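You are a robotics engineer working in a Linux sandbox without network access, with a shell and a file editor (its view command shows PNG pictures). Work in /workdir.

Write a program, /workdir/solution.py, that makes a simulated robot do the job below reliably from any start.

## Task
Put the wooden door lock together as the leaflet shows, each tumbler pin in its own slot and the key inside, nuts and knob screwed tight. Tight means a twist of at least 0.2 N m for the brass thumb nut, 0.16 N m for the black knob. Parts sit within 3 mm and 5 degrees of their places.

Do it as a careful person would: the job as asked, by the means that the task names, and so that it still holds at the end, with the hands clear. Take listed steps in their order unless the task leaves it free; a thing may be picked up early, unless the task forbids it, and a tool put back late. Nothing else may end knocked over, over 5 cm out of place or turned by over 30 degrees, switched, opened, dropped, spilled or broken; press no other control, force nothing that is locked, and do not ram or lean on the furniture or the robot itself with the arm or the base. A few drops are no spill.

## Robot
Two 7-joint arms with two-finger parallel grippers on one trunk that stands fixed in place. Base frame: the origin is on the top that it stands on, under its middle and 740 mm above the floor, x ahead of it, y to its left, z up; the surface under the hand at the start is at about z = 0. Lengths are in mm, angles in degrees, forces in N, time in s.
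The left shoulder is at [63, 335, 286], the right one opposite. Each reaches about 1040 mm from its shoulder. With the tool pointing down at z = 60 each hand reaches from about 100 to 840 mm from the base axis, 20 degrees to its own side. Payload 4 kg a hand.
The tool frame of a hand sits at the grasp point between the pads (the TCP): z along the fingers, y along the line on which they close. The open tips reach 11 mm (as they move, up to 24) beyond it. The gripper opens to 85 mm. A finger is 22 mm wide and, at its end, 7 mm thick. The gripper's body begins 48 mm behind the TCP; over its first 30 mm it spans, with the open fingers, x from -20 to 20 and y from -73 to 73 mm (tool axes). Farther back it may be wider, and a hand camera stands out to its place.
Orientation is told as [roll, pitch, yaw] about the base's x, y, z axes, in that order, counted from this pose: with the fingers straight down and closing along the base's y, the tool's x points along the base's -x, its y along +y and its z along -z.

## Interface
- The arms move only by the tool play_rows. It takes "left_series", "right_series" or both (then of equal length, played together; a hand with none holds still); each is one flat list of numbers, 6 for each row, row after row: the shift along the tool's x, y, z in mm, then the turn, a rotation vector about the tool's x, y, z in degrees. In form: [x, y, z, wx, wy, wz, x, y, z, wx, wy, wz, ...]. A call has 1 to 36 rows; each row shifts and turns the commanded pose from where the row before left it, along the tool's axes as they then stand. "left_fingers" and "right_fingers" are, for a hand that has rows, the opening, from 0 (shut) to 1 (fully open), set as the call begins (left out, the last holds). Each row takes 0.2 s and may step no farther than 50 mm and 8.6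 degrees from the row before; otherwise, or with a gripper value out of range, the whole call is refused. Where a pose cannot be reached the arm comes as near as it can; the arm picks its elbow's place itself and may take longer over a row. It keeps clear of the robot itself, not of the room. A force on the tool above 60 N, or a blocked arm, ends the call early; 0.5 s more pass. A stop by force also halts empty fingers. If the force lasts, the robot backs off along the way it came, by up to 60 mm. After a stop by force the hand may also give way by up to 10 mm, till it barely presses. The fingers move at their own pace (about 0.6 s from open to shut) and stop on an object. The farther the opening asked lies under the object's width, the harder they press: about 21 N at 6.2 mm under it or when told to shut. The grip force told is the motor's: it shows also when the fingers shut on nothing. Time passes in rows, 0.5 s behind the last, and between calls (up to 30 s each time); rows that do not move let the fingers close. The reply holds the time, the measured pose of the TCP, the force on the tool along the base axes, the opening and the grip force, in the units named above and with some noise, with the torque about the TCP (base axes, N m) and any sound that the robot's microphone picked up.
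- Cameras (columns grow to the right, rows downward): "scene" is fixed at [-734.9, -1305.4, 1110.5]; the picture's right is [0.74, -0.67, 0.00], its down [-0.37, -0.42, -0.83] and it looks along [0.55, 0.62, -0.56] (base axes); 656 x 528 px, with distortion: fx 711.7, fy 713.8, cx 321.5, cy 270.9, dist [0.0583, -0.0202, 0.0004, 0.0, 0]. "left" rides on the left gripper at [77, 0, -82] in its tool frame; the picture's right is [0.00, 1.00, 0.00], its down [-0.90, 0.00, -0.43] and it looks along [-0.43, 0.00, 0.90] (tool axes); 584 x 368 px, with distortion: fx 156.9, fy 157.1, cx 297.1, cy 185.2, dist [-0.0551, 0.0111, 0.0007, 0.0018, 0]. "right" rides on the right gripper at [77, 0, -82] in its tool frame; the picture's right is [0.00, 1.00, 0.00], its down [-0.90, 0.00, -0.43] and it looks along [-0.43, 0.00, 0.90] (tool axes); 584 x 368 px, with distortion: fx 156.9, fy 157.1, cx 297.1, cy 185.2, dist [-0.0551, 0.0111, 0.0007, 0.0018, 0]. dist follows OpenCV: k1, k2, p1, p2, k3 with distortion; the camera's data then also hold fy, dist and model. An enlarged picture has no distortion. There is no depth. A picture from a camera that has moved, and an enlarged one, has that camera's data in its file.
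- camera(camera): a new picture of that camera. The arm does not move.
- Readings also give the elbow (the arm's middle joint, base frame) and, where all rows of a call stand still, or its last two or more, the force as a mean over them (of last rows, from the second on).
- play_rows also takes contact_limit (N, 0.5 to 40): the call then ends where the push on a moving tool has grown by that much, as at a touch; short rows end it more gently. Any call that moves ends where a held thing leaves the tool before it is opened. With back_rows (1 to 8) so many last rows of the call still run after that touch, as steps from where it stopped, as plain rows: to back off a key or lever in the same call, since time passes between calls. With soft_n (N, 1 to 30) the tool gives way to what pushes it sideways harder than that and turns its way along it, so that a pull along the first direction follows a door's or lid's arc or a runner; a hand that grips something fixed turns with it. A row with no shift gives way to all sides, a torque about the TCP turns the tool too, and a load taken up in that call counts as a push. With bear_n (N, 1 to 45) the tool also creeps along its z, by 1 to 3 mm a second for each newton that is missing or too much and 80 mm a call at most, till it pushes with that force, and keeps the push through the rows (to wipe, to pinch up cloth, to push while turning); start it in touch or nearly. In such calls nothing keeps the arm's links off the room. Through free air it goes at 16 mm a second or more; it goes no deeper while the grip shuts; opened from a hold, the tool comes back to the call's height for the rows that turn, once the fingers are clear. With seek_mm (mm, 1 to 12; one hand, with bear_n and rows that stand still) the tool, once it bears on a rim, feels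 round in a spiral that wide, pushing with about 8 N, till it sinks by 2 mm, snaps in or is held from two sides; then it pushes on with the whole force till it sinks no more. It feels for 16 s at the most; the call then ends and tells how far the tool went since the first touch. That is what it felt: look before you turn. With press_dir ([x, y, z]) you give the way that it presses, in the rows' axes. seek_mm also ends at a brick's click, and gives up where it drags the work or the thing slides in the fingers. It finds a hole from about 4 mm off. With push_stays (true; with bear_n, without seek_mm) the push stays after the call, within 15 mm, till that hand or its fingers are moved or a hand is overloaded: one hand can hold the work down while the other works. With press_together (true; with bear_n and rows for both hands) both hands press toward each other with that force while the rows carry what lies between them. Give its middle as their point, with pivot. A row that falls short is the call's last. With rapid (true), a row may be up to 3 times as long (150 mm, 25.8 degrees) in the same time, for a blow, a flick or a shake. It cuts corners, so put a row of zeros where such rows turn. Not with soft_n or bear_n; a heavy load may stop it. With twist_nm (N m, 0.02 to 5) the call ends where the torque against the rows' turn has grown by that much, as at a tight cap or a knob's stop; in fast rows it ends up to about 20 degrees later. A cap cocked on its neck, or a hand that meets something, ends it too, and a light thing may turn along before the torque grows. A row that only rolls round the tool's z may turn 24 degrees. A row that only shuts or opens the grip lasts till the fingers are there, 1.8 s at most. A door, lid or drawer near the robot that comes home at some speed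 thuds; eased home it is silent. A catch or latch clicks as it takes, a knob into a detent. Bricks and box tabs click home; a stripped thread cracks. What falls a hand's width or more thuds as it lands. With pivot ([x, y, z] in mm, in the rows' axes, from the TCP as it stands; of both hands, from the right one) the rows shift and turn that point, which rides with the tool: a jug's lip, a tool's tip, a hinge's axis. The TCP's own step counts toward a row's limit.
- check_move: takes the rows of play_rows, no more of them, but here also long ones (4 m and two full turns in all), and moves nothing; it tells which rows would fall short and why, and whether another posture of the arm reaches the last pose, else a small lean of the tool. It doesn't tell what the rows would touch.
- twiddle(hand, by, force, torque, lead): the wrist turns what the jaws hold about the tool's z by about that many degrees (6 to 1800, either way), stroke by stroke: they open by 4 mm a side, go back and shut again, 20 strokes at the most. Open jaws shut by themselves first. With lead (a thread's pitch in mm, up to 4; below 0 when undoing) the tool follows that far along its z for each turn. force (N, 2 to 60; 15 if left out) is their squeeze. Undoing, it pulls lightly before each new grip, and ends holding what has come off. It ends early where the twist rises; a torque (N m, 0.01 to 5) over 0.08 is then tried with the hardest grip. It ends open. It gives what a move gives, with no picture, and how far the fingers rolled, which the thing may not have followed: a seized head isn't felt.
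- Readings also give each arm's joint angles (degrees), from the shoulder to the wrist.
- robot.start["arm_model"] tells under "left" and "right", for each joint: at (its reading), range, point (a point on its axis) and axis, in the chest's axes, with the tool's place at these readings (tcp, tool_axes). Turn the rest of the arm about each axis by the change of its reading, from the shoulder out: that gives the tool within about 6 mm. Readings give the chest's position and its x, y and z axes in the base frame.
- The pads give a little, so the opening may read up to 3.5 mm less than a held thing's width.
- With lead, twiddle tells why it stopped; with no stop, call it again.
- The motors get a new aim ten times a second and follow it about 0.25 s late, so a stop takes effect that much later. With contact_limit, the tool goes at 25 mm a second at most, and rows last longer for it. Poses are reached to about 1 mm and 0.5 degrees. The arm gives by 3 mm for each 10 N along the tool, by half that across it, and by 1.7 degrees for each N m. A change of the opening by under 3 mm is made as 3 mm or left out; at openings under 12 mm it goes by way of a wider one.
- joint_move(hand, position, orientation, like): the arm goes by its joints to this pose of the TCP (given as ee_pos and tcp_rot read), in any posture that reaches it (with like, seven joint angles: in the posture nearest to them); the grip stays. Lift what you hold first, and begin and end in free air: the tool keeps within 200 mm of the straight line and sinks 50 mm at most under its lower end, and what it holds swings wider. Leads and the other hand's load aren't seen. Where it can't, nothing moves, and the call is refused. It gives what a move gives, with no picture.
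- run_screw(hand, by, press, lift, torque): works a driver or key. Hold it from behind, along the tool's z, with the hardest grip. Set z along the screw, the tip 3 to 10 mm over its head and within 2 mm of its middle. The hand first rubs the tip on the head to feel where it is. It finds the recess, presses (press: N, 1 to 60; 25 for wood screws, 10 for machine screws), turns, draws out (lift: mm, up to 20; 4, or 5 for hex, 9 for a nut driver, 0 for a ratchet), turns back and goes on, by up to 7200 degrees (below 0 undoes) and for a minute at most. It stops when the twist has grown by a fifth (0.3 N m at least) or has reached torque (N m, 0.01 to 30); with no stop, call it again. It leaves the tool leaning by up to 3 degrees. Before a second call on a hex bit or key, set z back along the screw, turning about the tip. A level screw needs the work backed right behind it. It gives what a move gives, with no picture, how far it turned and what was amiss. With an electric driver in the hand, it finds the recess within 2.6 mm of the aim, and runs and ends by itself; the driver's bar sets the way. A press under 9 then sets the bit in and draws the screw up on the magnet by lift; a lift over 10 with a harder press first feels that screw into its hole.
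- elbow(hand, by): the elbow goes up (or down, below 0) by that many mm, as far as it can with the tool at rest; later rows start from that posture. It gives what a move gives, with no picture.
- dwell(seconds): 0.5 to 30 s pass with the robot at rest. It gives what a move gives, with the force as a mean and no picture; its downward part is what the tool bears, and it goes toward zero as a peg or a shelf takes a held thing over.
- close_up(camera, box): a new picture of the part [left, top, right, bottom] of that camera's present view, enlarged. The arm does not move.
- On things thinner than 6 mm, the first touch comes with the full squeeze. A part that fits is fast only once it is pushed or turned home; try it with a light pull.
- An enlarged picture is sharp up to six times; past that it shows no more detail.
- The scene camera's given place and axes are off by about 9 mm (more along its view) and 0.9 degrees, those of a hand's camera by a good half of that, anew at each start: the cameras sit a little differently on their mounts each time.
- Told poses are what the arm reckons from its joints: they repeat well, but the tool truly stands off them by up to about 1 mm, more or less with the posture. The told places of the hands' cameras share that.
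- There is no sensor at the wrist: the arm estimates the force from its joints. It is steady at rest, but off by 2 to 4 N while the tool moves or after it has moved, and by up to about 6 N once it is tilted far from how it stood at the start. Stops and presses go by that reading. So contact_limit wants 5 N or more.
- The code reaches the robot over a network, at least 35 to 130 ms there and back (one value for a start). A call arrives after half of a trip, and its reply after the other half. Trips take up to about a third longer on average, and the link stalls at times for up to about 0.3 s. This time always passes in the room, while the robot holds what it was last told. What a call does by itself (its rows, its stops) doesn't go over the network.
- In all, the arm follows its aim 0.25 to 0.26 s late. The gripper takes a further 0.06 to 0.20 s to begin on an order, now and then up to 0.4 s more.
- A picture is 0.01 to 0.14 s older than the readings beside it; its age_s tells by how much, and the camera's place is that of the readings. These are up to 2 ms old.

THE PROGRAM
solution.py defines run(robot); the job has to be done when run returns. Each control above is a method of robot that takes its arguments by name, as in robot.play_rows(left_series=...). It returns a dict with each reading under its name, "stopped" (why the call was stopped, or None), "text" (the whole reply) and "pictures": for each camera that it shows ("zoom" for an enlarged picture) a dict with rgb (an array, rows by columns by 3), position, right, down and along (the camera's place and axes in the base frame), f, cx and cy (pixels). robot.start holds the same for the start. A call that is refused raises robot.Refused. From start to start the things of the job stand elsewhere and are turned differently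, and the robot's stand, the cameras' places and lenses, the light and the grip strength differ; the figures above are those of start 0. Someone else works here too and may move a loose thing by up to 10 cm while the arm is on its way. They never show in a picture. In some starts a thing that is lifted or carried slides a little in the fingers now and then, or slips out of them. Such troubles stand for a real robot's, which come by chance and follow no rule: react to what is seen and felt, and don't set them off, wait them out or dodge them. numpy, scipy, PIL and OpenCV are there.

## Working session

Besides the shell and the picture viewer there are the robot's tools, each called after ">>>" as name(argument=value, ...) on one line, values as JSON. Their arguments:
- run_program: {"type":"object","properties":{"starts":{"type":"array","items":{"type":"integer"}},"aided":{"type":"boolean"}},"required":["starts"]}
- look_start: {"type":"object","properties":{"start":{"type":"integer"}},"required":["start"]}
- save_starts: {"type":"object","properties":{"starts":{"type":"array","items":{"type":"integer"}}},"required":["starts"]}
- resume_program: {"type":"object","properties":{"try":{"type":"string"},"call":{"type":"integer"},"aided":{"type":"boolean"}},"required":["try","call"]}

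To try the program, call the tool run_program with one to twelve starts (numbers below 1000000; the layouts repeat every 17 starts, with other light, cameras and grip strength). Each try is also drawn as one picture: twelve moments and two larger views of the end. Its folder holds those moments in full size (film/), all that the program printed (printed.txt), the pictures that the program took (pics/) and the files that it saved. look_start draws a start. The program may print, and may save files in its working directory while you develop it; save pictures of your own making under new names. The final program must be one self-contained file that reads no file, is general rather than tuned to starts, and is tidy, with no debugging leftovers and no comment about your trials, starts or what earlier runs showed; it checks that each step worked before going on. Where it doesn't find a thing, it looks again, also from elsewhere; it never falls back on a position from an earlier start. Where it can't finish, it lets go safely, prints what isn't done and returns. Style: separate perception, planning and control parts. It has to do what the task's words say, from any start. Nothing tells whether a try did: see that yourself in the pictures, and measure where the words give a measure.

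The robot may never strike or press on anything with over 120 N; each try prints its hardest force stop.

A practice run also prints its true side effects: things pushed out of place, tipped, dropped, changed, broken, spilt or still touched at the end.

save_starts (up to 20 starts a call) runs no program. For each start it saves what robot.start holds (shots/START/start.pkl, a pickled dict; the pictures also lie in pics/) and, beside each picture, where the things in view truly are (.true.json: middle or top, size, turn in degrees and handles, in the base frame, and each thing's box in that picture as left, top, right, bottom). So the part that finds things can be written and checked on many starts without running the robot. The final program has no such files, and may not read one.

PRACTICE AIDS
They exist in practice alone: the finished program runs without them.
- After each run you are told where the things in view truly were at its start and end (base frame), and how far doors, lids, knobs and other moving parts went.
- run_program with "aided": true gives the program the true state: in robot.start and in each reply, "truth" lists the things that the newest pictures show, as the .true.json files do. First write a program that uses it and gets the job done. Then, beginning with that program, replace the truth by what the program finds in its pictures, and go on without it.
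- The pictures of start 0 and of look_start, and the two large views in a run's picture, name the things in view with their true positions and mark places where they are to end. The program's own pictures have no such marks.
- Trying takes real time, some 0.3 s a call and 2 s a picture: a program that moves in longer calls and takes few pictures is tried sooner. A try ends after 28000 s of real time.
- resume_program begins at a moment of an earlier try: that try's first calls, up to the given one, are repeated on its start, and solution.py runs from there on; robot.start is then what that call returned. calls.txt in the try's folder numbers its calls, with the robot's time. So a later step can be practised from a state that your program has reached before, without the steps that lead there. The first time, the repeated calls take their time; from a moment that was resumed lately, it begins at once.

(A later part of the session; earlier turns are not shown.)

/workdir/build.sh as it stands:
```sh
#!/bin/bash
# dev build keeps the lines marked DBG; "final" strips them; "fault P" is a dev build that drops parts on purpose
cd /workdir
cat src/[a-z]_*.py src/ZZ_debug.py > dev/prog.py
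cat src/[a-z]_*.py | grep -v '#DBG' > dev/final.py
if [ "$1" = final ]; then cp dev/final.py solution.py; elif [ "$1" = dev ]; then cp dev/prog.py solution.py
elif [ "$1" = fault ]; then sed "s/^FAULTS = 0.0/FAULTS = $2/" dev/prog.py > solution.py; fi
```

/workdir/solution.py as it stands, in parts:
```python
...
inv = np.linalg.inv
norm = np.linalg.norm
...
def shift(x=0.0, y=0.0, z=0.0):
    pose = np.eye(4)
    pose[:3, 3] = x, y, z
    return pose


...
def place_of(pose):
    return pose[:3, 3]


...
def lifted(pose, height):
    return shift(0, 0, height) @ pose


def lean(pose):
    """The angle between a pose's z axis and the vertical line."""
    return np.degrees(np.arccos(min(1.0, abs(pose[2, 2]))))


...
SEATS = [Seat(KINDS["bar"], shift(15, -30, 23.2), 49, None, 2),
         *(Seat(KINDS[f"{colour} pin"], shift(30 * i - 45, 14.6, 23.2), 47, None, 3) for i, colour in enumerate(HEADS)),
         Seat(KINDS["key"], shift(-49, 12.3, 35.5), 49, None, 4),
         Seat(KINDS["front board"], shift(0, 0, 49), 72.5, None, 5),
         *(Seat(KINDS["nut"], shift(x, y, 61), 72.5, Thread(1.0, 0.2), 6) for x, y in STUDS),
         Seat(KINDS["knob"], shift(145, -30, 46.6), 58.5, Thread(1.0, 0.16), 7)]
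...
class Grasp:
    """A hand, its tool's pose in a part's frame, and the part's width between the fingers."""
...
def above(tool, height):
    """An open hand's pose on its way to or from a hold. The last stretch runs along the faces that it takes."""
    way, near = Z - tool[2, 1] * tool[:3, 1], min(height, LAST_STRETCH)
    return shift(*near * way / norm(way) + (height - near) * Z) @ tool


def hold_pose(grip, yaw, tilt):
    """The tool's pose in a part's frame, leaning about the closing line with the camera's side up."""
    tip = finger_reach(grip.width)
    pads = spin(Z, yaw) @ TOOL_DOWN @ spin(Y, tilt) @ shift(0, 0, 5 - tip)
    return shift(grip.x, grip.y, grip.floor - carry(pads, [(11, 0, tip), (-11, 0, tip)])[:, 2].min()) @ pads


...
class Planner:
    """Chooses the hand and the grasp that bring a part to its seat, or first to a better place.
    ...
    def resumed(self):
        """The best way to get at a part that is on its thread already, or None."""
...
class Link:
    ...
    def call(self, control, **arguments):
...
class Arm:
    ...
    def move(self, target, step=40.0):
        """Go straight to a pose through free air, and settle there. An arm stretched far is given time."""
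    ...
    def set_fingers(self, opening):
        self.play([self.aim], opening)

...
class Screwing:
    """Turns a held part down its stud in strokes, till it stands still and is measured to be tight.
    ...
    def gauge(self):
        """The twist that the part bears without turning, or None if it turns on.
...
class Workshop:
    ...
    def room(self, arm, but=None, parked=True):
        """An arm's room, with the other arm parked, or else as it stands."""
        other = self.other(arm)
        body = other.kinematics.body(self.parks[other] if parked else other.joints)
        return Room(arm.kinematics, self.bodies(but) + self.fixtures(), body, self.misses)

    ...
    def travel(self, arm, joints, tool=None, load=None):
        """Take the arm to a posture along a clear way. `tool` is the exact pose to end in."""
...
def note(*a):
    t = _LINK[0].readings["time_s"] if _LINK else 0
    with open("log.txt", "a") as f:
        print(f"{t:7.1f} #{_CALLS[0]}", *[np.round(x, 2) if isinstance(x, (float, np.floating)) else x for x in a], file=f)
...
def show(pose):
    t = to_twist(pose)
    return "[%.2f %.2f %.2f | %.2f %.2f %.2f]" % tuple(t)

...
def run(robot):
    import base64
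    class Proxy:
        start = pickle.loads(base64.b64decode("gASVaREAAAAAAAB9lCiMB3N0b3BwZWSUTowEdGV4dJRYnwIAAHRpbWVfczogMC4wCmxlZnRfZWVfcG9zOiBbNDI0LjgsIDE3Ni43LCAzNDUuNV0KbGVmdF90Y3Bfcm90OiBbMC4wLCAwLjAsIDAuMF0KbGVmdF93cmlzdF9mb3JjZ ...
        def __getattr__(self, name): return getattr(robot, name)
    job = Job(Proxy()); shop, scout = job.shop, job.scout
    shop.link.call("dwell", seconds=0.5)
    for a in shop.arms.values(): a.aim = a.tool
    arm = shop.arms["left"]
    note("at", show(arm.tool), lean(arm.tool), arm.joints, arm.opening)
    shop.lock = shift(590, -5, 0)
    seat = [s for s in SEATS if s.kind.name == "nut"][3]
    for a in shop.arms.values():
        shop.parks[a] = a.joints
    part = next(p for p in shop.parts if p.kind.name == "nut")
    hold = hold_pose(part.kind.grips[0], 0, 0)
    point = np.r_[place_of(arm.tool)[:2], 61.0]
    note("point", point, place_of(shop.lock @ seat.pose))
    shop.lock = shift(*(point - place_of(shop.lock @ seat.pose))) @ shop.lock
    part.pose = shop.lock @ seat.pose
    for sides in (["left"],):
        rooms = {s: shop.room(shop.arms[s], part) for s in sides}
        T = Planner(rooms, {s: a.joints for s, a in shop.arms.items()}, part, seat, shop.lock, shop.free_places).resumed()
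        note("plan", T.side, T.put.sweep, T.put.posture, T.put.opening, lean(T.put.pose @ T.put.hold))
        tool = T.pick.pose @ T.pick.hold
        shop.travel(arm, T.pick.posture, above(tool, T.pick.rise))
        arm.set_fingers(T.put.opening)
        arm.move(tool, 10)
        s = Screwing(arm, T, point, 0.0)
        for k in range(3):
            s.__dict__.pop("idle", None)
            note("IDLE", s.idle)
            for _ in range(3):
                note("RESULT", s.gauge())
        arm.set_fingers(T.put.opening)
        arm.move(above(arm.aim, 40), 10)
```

>>> resume_program(try="046_start141", call=1017, aided=true)

```text
start 141: the program crashed; ended at 1637 s after 78 calls; force stops 0; side effects: lock nut is still touched; picture: runs/049_start141/film.png
truly, at the start (base frame, mm): notched sliding bar middle [149.0, 89.0, 18.0], turned 90.0 degrees; red tumbler pin middle [299.0, 38.0, 12.0], turned -176.0 degrees; cream tumbler pin middle [222.0, -42.0, 12.0], turned -23.0 degrees; black tumbler pin middle [384.0, -185.0, 12.0], turned 50.0 degrees; yellow tumbler pin middle [296.0, 134.0, 12.0], turned -24.0 degrees; toothed wooden key middle [379.0, 18.0, 6.0], turned 98.0 degrees; lock front board middle [926.0, -122.0, 15.0], turned -6.0 degrees; brass thumb nut middle [625.0, 109.0, 7.0], turned -5.0 degrees; brass thumb nut middle [896.0, 213.0, 7.0], turned -31.0 degrees; brass thumb nut middle [559.0, 143.0, 7.0], turned -67.0 degrees; brass thumb nut middle [638.0, -153.0, 7.0], turned 159.0 degrees; black knob middle [-12.0, 122.0, 16.0], turned 67.0 degrees; lock leaflet middle [558.0, 312.0, 133.0], turned -2.0 degrees
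truly, at the end (base frame, mm): notched sliding bar middle [605.0, -35.0, 42.0], turned 0.0 degrees; toothed wooden key middle [542.0, 7.0, 42.0], turned 0.0 degrees; lock front board middle [589.0, -4.0, 64.0], turned 0.0 degrees; brass thumb nut middle [678.0, 54.0, 69.0], turned 35.0 degrees; brass thumb nut middle [502.0, -64.0, 68.0], turned -91.0 degrees; brass thumb nut middle [502.0, 54.0, 69.0], turned -91.0 degrees; brass thumb nut middle [678.0, -64.0, 69.0], turned 156.0 degrees; black knob middle [-12.0, 122.0, 16.0], turned 67.0 degrees; lock leaflet middle [558.0, 312.0, 133.0], turned -2.0 degrees
Traceback (most recent call last):
  File "solution.py", line 2687, in run
    note("RESULT", s.gauge())
                   ~~~~~~~^^
  File "solution.py", line 1868, in gauge
    self.regrip()
    ~~~~~~~~~~~^^
  File "solution.py", line 1842, in regrip
    raise Setback(f"the {self.transfer.part.kind.name} is off its stud")
<run_path>.Setback: the nut is off its stud
```

```bash
cd /workdir && cat runs/049_start141/log.txt | cut -c1-250; ls runs/049_start141 runs/049_start141/pics; tail -12 runs/049_start141/calls.txt; cat dev/t_g4.py
```

```text
 1546.6 #1 at [494.50 -67.30 121.60 | -165.89 -39.18 -36.81] 25.0 [ 83.9  55.7  57.5  81.5 -25.6  53.7 -58.3] 35.3
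 1546.6 #1 point [494.5 -67.3  61. ] [501.8  -64.15  61.  ]
 1546.6 #1 plan left [120, 120] [42.44 47.29  0.   69.85  0.   62.86  2.56] 35.5 0.0
 1555.4 #7   home_in [-0.21 -5.73 -8.09 | 0.80 -0.00 -0.30]
 1562.5 #11   play left stopped in row 1 (left hand): the held thing left the tool; the commanded pose is now the measured one [1.7, -1.9, 2.8] [0.13, 0.3, -0.17] 37.1
 1570.7 #21    widths [36.4 37.1 40.3 40.3 40.3 40.  40.3 40.  40.  40.  40.  40. ] [ 50.  50.  16.  73. -15.  60. -58.]
 1570.7 #21    felt [-0.17 -0.15 -0.08 -0.04  0.06  0.01 -0.08 -0.07 -0.08 -0.02 -0.14 -0.06] 1.4 1.39
 1572.5 #23   home_in [-1.47 -0.20 -0.49 | -0.10 -0.10 0.19]
 1578.5 #27   play left stopped in row 1 (left hand): the held thing left the tool; the commanded pose is now the measured one [3.7, -1.8, 1.0] [0.02, 0.34, -0.01] 32.4
 1586.8 #37    widths [37.4 32.4 39.6 40.  39.6 39.6 39.6 39.6 39.6 39.6 39.6 40. ] [ 50.  50.  16.  71. -14.  61. -61.]
 1586.8 #37    felt [-0.1  -0.03 -0.06 -0.04 -0.05  0.01 -0.1  -0.06 -0.03 -0.06  0.   -0.03] 1.4 0.41
 1586.8 #37 IDLE -0.06
 1588.7 #39   home_in [1.13 -0.16 -1.19 | -0.30 0.10 0.10]
 1602.6 #54    widths [21.2 20.2 19.4 19.4 19.4 19.1 18.7 18.4 18.  17.6 17.3 16.9] [ 50.  49.  15.  72. -13.  59. -60.]
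 1602.6 #54    felt [-0.27 -0.26 -0.24 -0.16 -0.1  -0.1  -0.16 -0.21 -0.08 -0.13 -0.16 -0.06] 16.7 0.0
 1602.6 #55 GAUGE -0.103 nut 0.0 unseen peak -0.050
 1602.6 #55 RESULT None
 1606.7 #57   home_in [2.06 -2.06 -4.69 | 0.20 0.20 -0.23]
 1625.6 #72    widths [25.6 24.5 24.5 24.5 24.5 24.5 24.1 23.8 23.8 23.  23.  22.7] [ 50.  50.  15.  72. -13.  59. -61.]
 1625.6 #72    felt [-0.16 -0.16 -0.19 -0.04 -0.09 -0.13 -0.09 -0.1  -0.05 -0.14  0.01 -0.  ] 12.9 0.0
 1625.6 #73 GAUGE -0.039 nut -0.13 unseen peak 0.012
 1625.6 #73 RESULT None
 1628.6 #75   home_in [-0.96 1.42 3.51 | -0.10 -0.20 0.15]
runs/049_start141:
calls.txt
film
film.png
log.txt
pics
printed.txt
solution.py

runs/049_start141/pics:
1074_zoom.json
1074_zoom.png
1129_left.json
1129_left.png
1147_left.json
1147_left.png
1084 1621.7 s play_rows
1085 1622.4 s play_rows
1086 1623.2 s play_rows
1087 1624.1 s play_rows
1088 1624.9 s play_rows
1089 1625.6 s play_rows
1090 1625.7 s camera
1091 1627.6 s play_rows
1092 1628.6 s play_rows
1093 1629.6 s play_rows
1094 1631.5 s play_rows
1095 1637.0 s play_rows
import sys,glob,numpy as np,re,collections
T=collections.defaultdict(list)
for f in sorted(sum((glob.glob(f'/workdir/runs/{p}*/log.txt') for p in sys.argv[1:]),[])):
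    for l in open(f):
        w=l.split()
        if ' widths ' in l: W=np.array(re.search(r'\[(.*?)\]',l).group(1).split(),float)
        if 'GAUGE' in l:
            rise=(W-np.minimum.accumulate(W)).max()
            T[w[4],round(rise,1)].append((float(w[3]),float(w[-1]),float(w[5]),f.split('/')[-2][-3:]+w[1]))
for k in sorted(T):
    a=np.array([r[:3] for r in T[k]]); print(k,len(a),'mean',np.percentile(a[:,0],[0,10,50,90,100]).round(2),'peak',np.percentile(a[:,1],[0,10,50,90,100]).round(2), T[k] if len(a)<7 else '')
print([r for r in T['nut',0.0] if r[0]>0.1])
```

```bash
cd /workdir && python - <<'EOF'
s=open('solution.py').read()
i=s.rindex('    arm = shop.arms["left"]')
s=s[:i]+'''    arm = shop.arms["left"]
    shop.lock = shift(590, -5, 0)
    seat = [s for s in SEATS if s.kind.name == "nut"][3]
    for a in shop.arms.values():
        shop.parks[a] = a.joints
    part = next(p for p in shop.parts if p.kind.name == "nut")
    start = arm.tool
    holds = [hold_pose(part.kind.grips[0], 0, t) for t in (25, -25)]
    hold = min(holds, key=lambda h: abs(h[2, 0] - start[2, 0]))
    pose = lifted(start, -31) @ inv(hold)
    note("pose", show(pose), place_of(shop.lock @ seat.pose))
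    point = np.r_[place_of(pose)[:2], 61.0]
    shop.lock = shift(*(point - place_of(shop.lock @ seat.pose))) @ shop.lock
    part.pose = shop.lock @ seat.pose
    def yaw():
        T = [t for t in shop.link.call("camera", camera="scene").get("truth") or [] if "nut" in t["name"] and norm(np.array(t["centre"][:2]) - point[:2]) < 6]
        note("TRUE", T)
    yaw()
    for h in (hold, hold_pose(part.kind.grips[0], 0, 0)):
        rooms = {"left": shop.room(arm, part)}
        P = Planner(rooms, {s: a.joints for s, a in shop.arms.items()}, part, seat, shop.lock, shop.free_places)
        P.grasps = [Grasp("left", h, 25.5, 0)]
        T = P.resumed()
        note("plan", T.side, T.put.sweep, T.put.posture, T.put.opening, lean(T.put.pose @ T.put.hold))
        tool = T.pick.pose @ T.pick.hold
        shop.travel(arm, T.pick.posture, above(tool, T.pick.rise))
        arm.set_fingers(T.put.opening)
        arm.move(tool, 10)
        s = Screwing(arm, T, point, 0.0)
        for k in range(2):
            s.__dict__.pop("idle", None)
            note("IDLE", s.idle)
            for _ in range(3):
                note("RESULT", s.gauge())
        arm.set_fingers(T.put.opening)
        arm.move(above(arm.aim, 40), 10)
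        yaw()
'''
open('solution.py','w').write(s)
EOF
```

```text
(no output)
```

>>> resume_program(try="046_start141", call=1017, aided=true)

```text
start 141: the program ran to its end; ended at 1855 s after 345 calls; force stops 0; side effects: none; picture: runs/050_start141/film.png
truly, at the start (base frame, mm): notched sliding bar middle [149.0, 89.0, 18.0], turned 90.0 degrees; red tumbler pin middle [299.0, 38.0, 12.0], turned -176.0 degrees; cream tumbler pin middle [222.0, -42.0, 12.0], turned -23.0 degrees; black tumbler pin middle [384.0, -185.0, 12.0], turned 50.0 degrees; yellow tumbler pin middle [296.0, 134.0, 12.0], turned -24.0 degrees; toothed wooden key middle [379.0, 18.0, 6.0], turned 98.0 degrees; lock front board middle [926.0, -122.0, 15.0], turned -6.0 degrees; brass thumb nut middle [625.0, 109.0, 7.0], turned -5.0 degrees; brass thumb nut middle [896.0, 213.0, 7.0], turned -31.0 degrees; brass thumb nut middle [559.0, 143.0, 7.0], turned -67.0 degrees; brass thumb nut middle [638.0, -153.0, 7.0], turned 159.0 degrees; black knob middle [-12.0, 122.0, 16.0], turned 67.0 degrees; lock leaflet middle [558.0, 312.0, 133.0], turned -2.0 degrees
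truly, at the end (base frame, mm): notched sliding bar middle [605.0, -35.0, 42.0], turned 0.0 degrees; toothed wooden key middle [542.0, 7.0, 42.0], turned 0.0 degrees; lock front board middle [589.0, -4.0, 64.0], turned 0.0 degrees; brass thumb nut middle [678.0, 54.0, 69.0], turned 35.0 degrees; brass thumb nut middle [502.0, -64.0, 68.0], turned -95.0 degrees; brass thumb nut middle [502.0, 54.0, 69.0], turned -91.0 degrees; brass thumb nut middle [678.0, -64.0, 68.0], turned 156.0 degrees; black knob middle [-12.0, 122.0, 16.0], turned 67.0 degrees; lock leaflet middle [558.0, 312.0, 133.0], turned -2.0 degrees
```

```bash
cd /workdir && cat $(ls -d runs/05*_start141 | tail -1)/log.txt | cut -c1-250
```

```text
 1546.6 #1 pose [501.59 -63.80 61.96 | 0.03 -0.12 -153.44] [501.8  -64.15  61.  ]
 1546.6 #2 TRUE [{'name': 'brass thumb nut', 'centre': [502.0, -64.0, 69.0], 'size': [26.0, 26.0, 14.0], 'yaw': -87.0, 'tilt': 0, 'foot_top_z': [62.0, 76.0]}]
 1546.6 #2 plan left [120, 120] [ 40.73  34.72   0.   102.43  -5.85  18.     9.44] 35.5 25.0
 1569.6 #21    widths [35.3 35.3 35.3 35.3 35.3 35.3 35.3 35.3 35.3 35.3 35.3 35.3] [ 81.  56.  50.  83. -21.  49. -64.]
 1569.6 #21    felt [-0.05  0.05 -0.    0.02  0.03  0.12  0.02 -0.    0.02  0.13  0.01  0.08] 0.0 25.0
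 1571.4 #23   home_in [-1.32 -0.35 -0.46 | -0.05 0.10 0.11]
 1583.9 #37    widths [35.3 35.3 35.3 35.3 35.3 35.3 35.3 35.3 35.3 35.3 35.3 35.3] [ 82.  57.  52.  83. -22.  49. -62.]
 1583.9 #37    felt [ 0.02 -0.05  0.02  0.09  0.09  0.01 -0.01  0.07  0.01 -0.07  0.03  0.15] 0.1 25.0
 1583.9 #37 IDLE 0.03
 1598.2 #53    widths [24.1 24.5 24.8 25.2 25.6 25.9 25.9 25.9 25.6 25.2 24.8 24.5] [ 82.  56.  51.  83. -22.  49. -63.]
 1598.2 #53    felt [ 0.03  0.45  0.41  0.3   0.21  0.16  0.21  0.2   0.15  0.09  0.06 -0.08] 23.7 25.0
 1598.2 #54 GAUGE 0.150 nut 0.0 true yaw -88.0 z 69.0 peak 0.311
 1598.2 #54 RESULT 0.31
 1612.7 #70    widths [24.1 24.5 24.8 25.2 25.6 25.6 25.9 25.9 25.6 25.6 24.8 24.5] [ 82.  57.  52.  83. -23.  49. -62.]
 1612.7 #70    felt [ 0.03  0.4   0.33  0.26  0.19  0.28  0.19  0.16  0.23  0.13  0.09 -0.07] 23.6 25.0
 1612.7 #71 GAUGE 0.152 nut 0.0 true yaw -89.0 z 69.0 peak 0.263
 1612.7 #71 RESULT 0.26
 1615.2 #73   home_in [-1.14 -2.19 -1.04 | 0.24 -0.40 0.12]
 1628.8 #88    widths [24.5 24.1 24.8 25.2 25.6 25.6 25.9 25.9 25.6 25.6 25.2 24.5] [ 82.  57.  52.  83. -22.  49. -62.]
 1628.8 #88    felt [-0.11  0.19  0.39  0.31  0.33  0.23  0.17  0.2   0.11  0.1  -0.04  0.04] 24.1 25.0
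 1628.8 #89 GAUGE 0.129 nut 0.0 true yaw -89.0 z 69.0 peak 0.281
 1628.8 #89 RESULT 0.28
 1642.3 #104    widths [35.6 35.6 35.6 35.6 35.6 35.6 35.6 35.6 35.6 35.6 35.6 35.6] [ 82.  57.  52.  82. -23.  50. -62.]
 1642.3 #104    felt [-0.04 -0.08  0.    0.    0.17 -0.06  0.09 -0.01  0.02  0.   -0.01  0.03] 0.1 25.0
 1644.1 #106   home_in [-1.27 0.36 -0.77 | -0.03 0.40 0.28]
 1657.0 #120    widths [35.6 35.6 35.6 35.6 35.6 35.6 35.6 35.6 35.6 35.6 35.6 35.6] [ 82.  57.  53.  83. -24.  50. -61.]
 1657.0 #120    felt [ 0.05 -0.03  0.01 -0.03  0.02  0.03  0.03 -0.08  0.08  0.04  0.11  0.14] 0.0 25.0
 1657.0 #120 IDLE 0.02
 1658.7 #122   home_in [-1.09 -1.13 -0.35 | -0.02 -0.20 -0.18]
 1672.4 #137    widths [24.5 24.1 24.5 25.2 25.6 25.6 25.9 25.9 25.6 25.6 25.2 24.8] [ 82.  57.  54.  83. -24.  50. -61.]
 1672.4 #137    felt [-0.14  0.22  0.5   0.27  0.26  0.15  0.23  0.23  0.14  0.03  0.04  0.15] 23.8 25.0
 1672.4 #138 GAUGE 0.153 nut 0.0 true yaw -90.0 z 69.0 peak 0.293
 1672.4 #138 RESULT 0.29
 1686.9 #154    widths [24.5 24.1 24.5 25.2 25.6 25.6 25.9 25.9 25.9 25.6 25.2 24.8] [ 83.  57.  54.  83. -24.  49. -61.]
 1686.9 #154    felt [-0.14  0.32  0.29  0.29  0.16  0.2   0.18  0.13  0.22  0.12  0.08 -0.  ] 23.7 25.0
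 1686.9 #155 GAUGE 0.134 nut 0.0 true yaw -91.0 z 69.0 peak 0.246
 1686.9 #155 RESULT 0.25
 1689.3 #157   home_in [-1.38 -0.79 0.06 | 0.11 -0.10 0.19]
 1702.9 #172    widths [24.8 24.1 24.5 24.8 25.2 25.6 25.9 25.9 25.9 25.6 25.2 24.8] [ 83.  57.  53.  83. -24.  49. -61.]
 1702.9 #172    felt [-0.12  0.1   0.3   0.31  0.37  0.21  0.19  0.3   0.24  0.07  0.07 -0.  ] 23.7 25.0
 1702.9 #173 GAUGE 0.151 nut 0.0 true yaw -91.0 z 69.0 peak 0.280
 1702.9 #173 RESULT 0.28
 1705.7 #176 TRUE [{'name': 'brass thumb nut', 'centre': [502.0, -64.0, 69.0], 'size': [26.0, 26.0, 14.0], 'yaw': -91.0, 'tilt': 0, 'foot_top_z': [62.0, 76.0]}]
 1705.7 #176 plan left [120, 120] [41.73 47.67 -0.   69.05  0.   63.28  3.27] 35.5 0.0
 1726.8 #195    widths [36. 36. 36. 36. 36. 36. 36. 36. 36. 36. 36. 36.] [ 50.  50.  16.  71. -14.  61. -59.]
 1726.8 #195    felt [-0.   -0.13 -0.09 -0.07 -0.   -0.17 -0.09 -0.   -0.18 -0.1  -0.08  0.05] 0.0 0.0
 1739.2 #210    widths [36. 36. 36. 36. 36. 36. 36. 36. 36. 36. 36. 36.] [ 50.  50.  17.  71. -15.  61. -59.]
 1739.2 #210    felt [-0.01 -0.01 -0.13 -0.05 -0.01 -0.08 -0.07 -0.1  -0.1   0.   -0.16 -0.02] 0.1 0.0
 1739.2 #210 IDLE -0.07
 1753.0 #226    widths [24.8 24.1 24.5 24.8 25.2 25.6 25.6 25.9 25.6 25.6 25.2 24.8] [ 50.  50.  16.  71. -14.  60. -59.]
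 1753.0 #226    felt [-0.16  0.14  0.25  0.2   0.3   0.18  0.18  0.06  0.02 -0.01 -0.03 -0.05] 23.6 0.0
 1753.0 #227 GAUGE 0.156 nut 0.0 true yaw -92.0 z 69.0 peak 0.298
 1753.0 #227 RESULT 0.3
 1767.5 #243    widths [24.8 24.5 24.1 24.8 25.2 25.6 25.6 25.9 25.9 25.6 25.2 24.8] [ 50.  50.  16.  71. -15.  61. -59.]
 1767.5 #243    felt [-0.08 -0.03  0.15  0.22  0.2   0.12  0.27  0.02  0.08  0.04 -0.05 -0.09] 23.7 0.0
 1767.5 #244 GAUGE 0.136 nut 0.0 true yaw -93.0 z 69.0 peak 0.268
 1767.5 #244 RESULT 0.27
 1783.0 #260    widths [24.8 24.5 24.1 24.5 25.2 25.6 25.6 25.9 25.9 25.6 25.6 24.8] [ 50.  50.  17.  71. -15.  61. -58.]
 1783.0 #260    felt [-0.09  0.02  0.21  0.3   0.26  0.15  0.09  0.12 -0.02  0.02 -0.04 -0.08] 24.5 0.0
 1783.0 #261 GAUGE 0.144 nut 0.0 true yaw -93.0 z 69.0 peak 0.296
 1783.0 #261 RESULT 0.3
 1796.8 #276    widths [36. 36. 36. 36. 36. 36. 36. 36. 36. 36. 36. 36.] [ 50.  50.  16.  71. -14.  61. -59.]
 1796.8 #276    felt [-0.01 -0.03 -0.06  0.   -0.1  -0.05 -0.08 -0.06  0.01 -0.11 -0.03  0.08] 0.0 0.0
 1809.2 #291    widths [36. 36. 36. 36. 36. 36. 36. 36. 36. 36. 36. 36.] [ 50.  50.  17.  71. -15.  60. -58.]
 1809.2 #291    felt [-0.07  0.06  0.01 -0.11 -0.1  -0.   -0.09 -0.13 -0.15 -0.09 -0.06 -0.08] 0.2 0.0
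 1809.2 #291 IDLE -0.05
 1823.5 #307    widths [24.8 24.5 24.1 24.5 25.2 25.2 25.6 25.9 25.9 25.6 25.6 25.2] [ 50.  50.  17.  71. -15.  60. -59.]
 1823.5 #307    felt [-0.03 -0.11  0.24  0.39  0.23  0.25  0.15  0.07  0.07  0.05  0.07  0.04] 23.6 0.0
 1823.5 #308 GAUGE 0.171 nut 0.0 true yaw -94.0 z 69.0 peak 0.329
 1823.5 #308 RESULT 0.33
 1838.5 #324    widths [24.8 24.5 24.1 24.5 24.8 25.2 25.6 25.9 25.9 25.6 25.6 25.2] [ 50.  50.  17.  72. -15.  60. -58.]
 1838.5 #324    felt [-0.03 -0.03  0.18  0.37  0.27  0.35  0.29  0.19  0.09  0.18  0.08  0.02] 23.3 0.0
 1838.5 #325 GAUGE 0.214 nut 0.0 true yaw -95.0 z 68.0 peak 0.371
 1838.5 #325 RESULT 0.37
 1852.7 #341    widths [25.2 24.5 24.1 24.5 24.8 25.2 25.6 25.6 25.9 25.6 25.6 25.2] [ 50.  50.  16.  71. -14.  60. -59.]
 1852.7 #341    felt [ 0.11 -0.01  0.18  0.28  0.27  0.09  0.17  0.14  0.09  0.13  0.1   0.05] 23.8 0.0
 1852.7 #342 GAUGE 0.184 nut 0.0 true yaw -95.0 z 68.0 peak 0.255
 1852.7 #342 RESULT 0.25
 1855.3 #345 TRUE [{'name': 'brass thumb nut', 'centre': [502.0, -64.0, 68.0], 'size': [26.0, 26.0, 14.0], 'yaw': -95.0, 'tilt': 0, 'foot_top_z': [61.0, 75.0]}]
```

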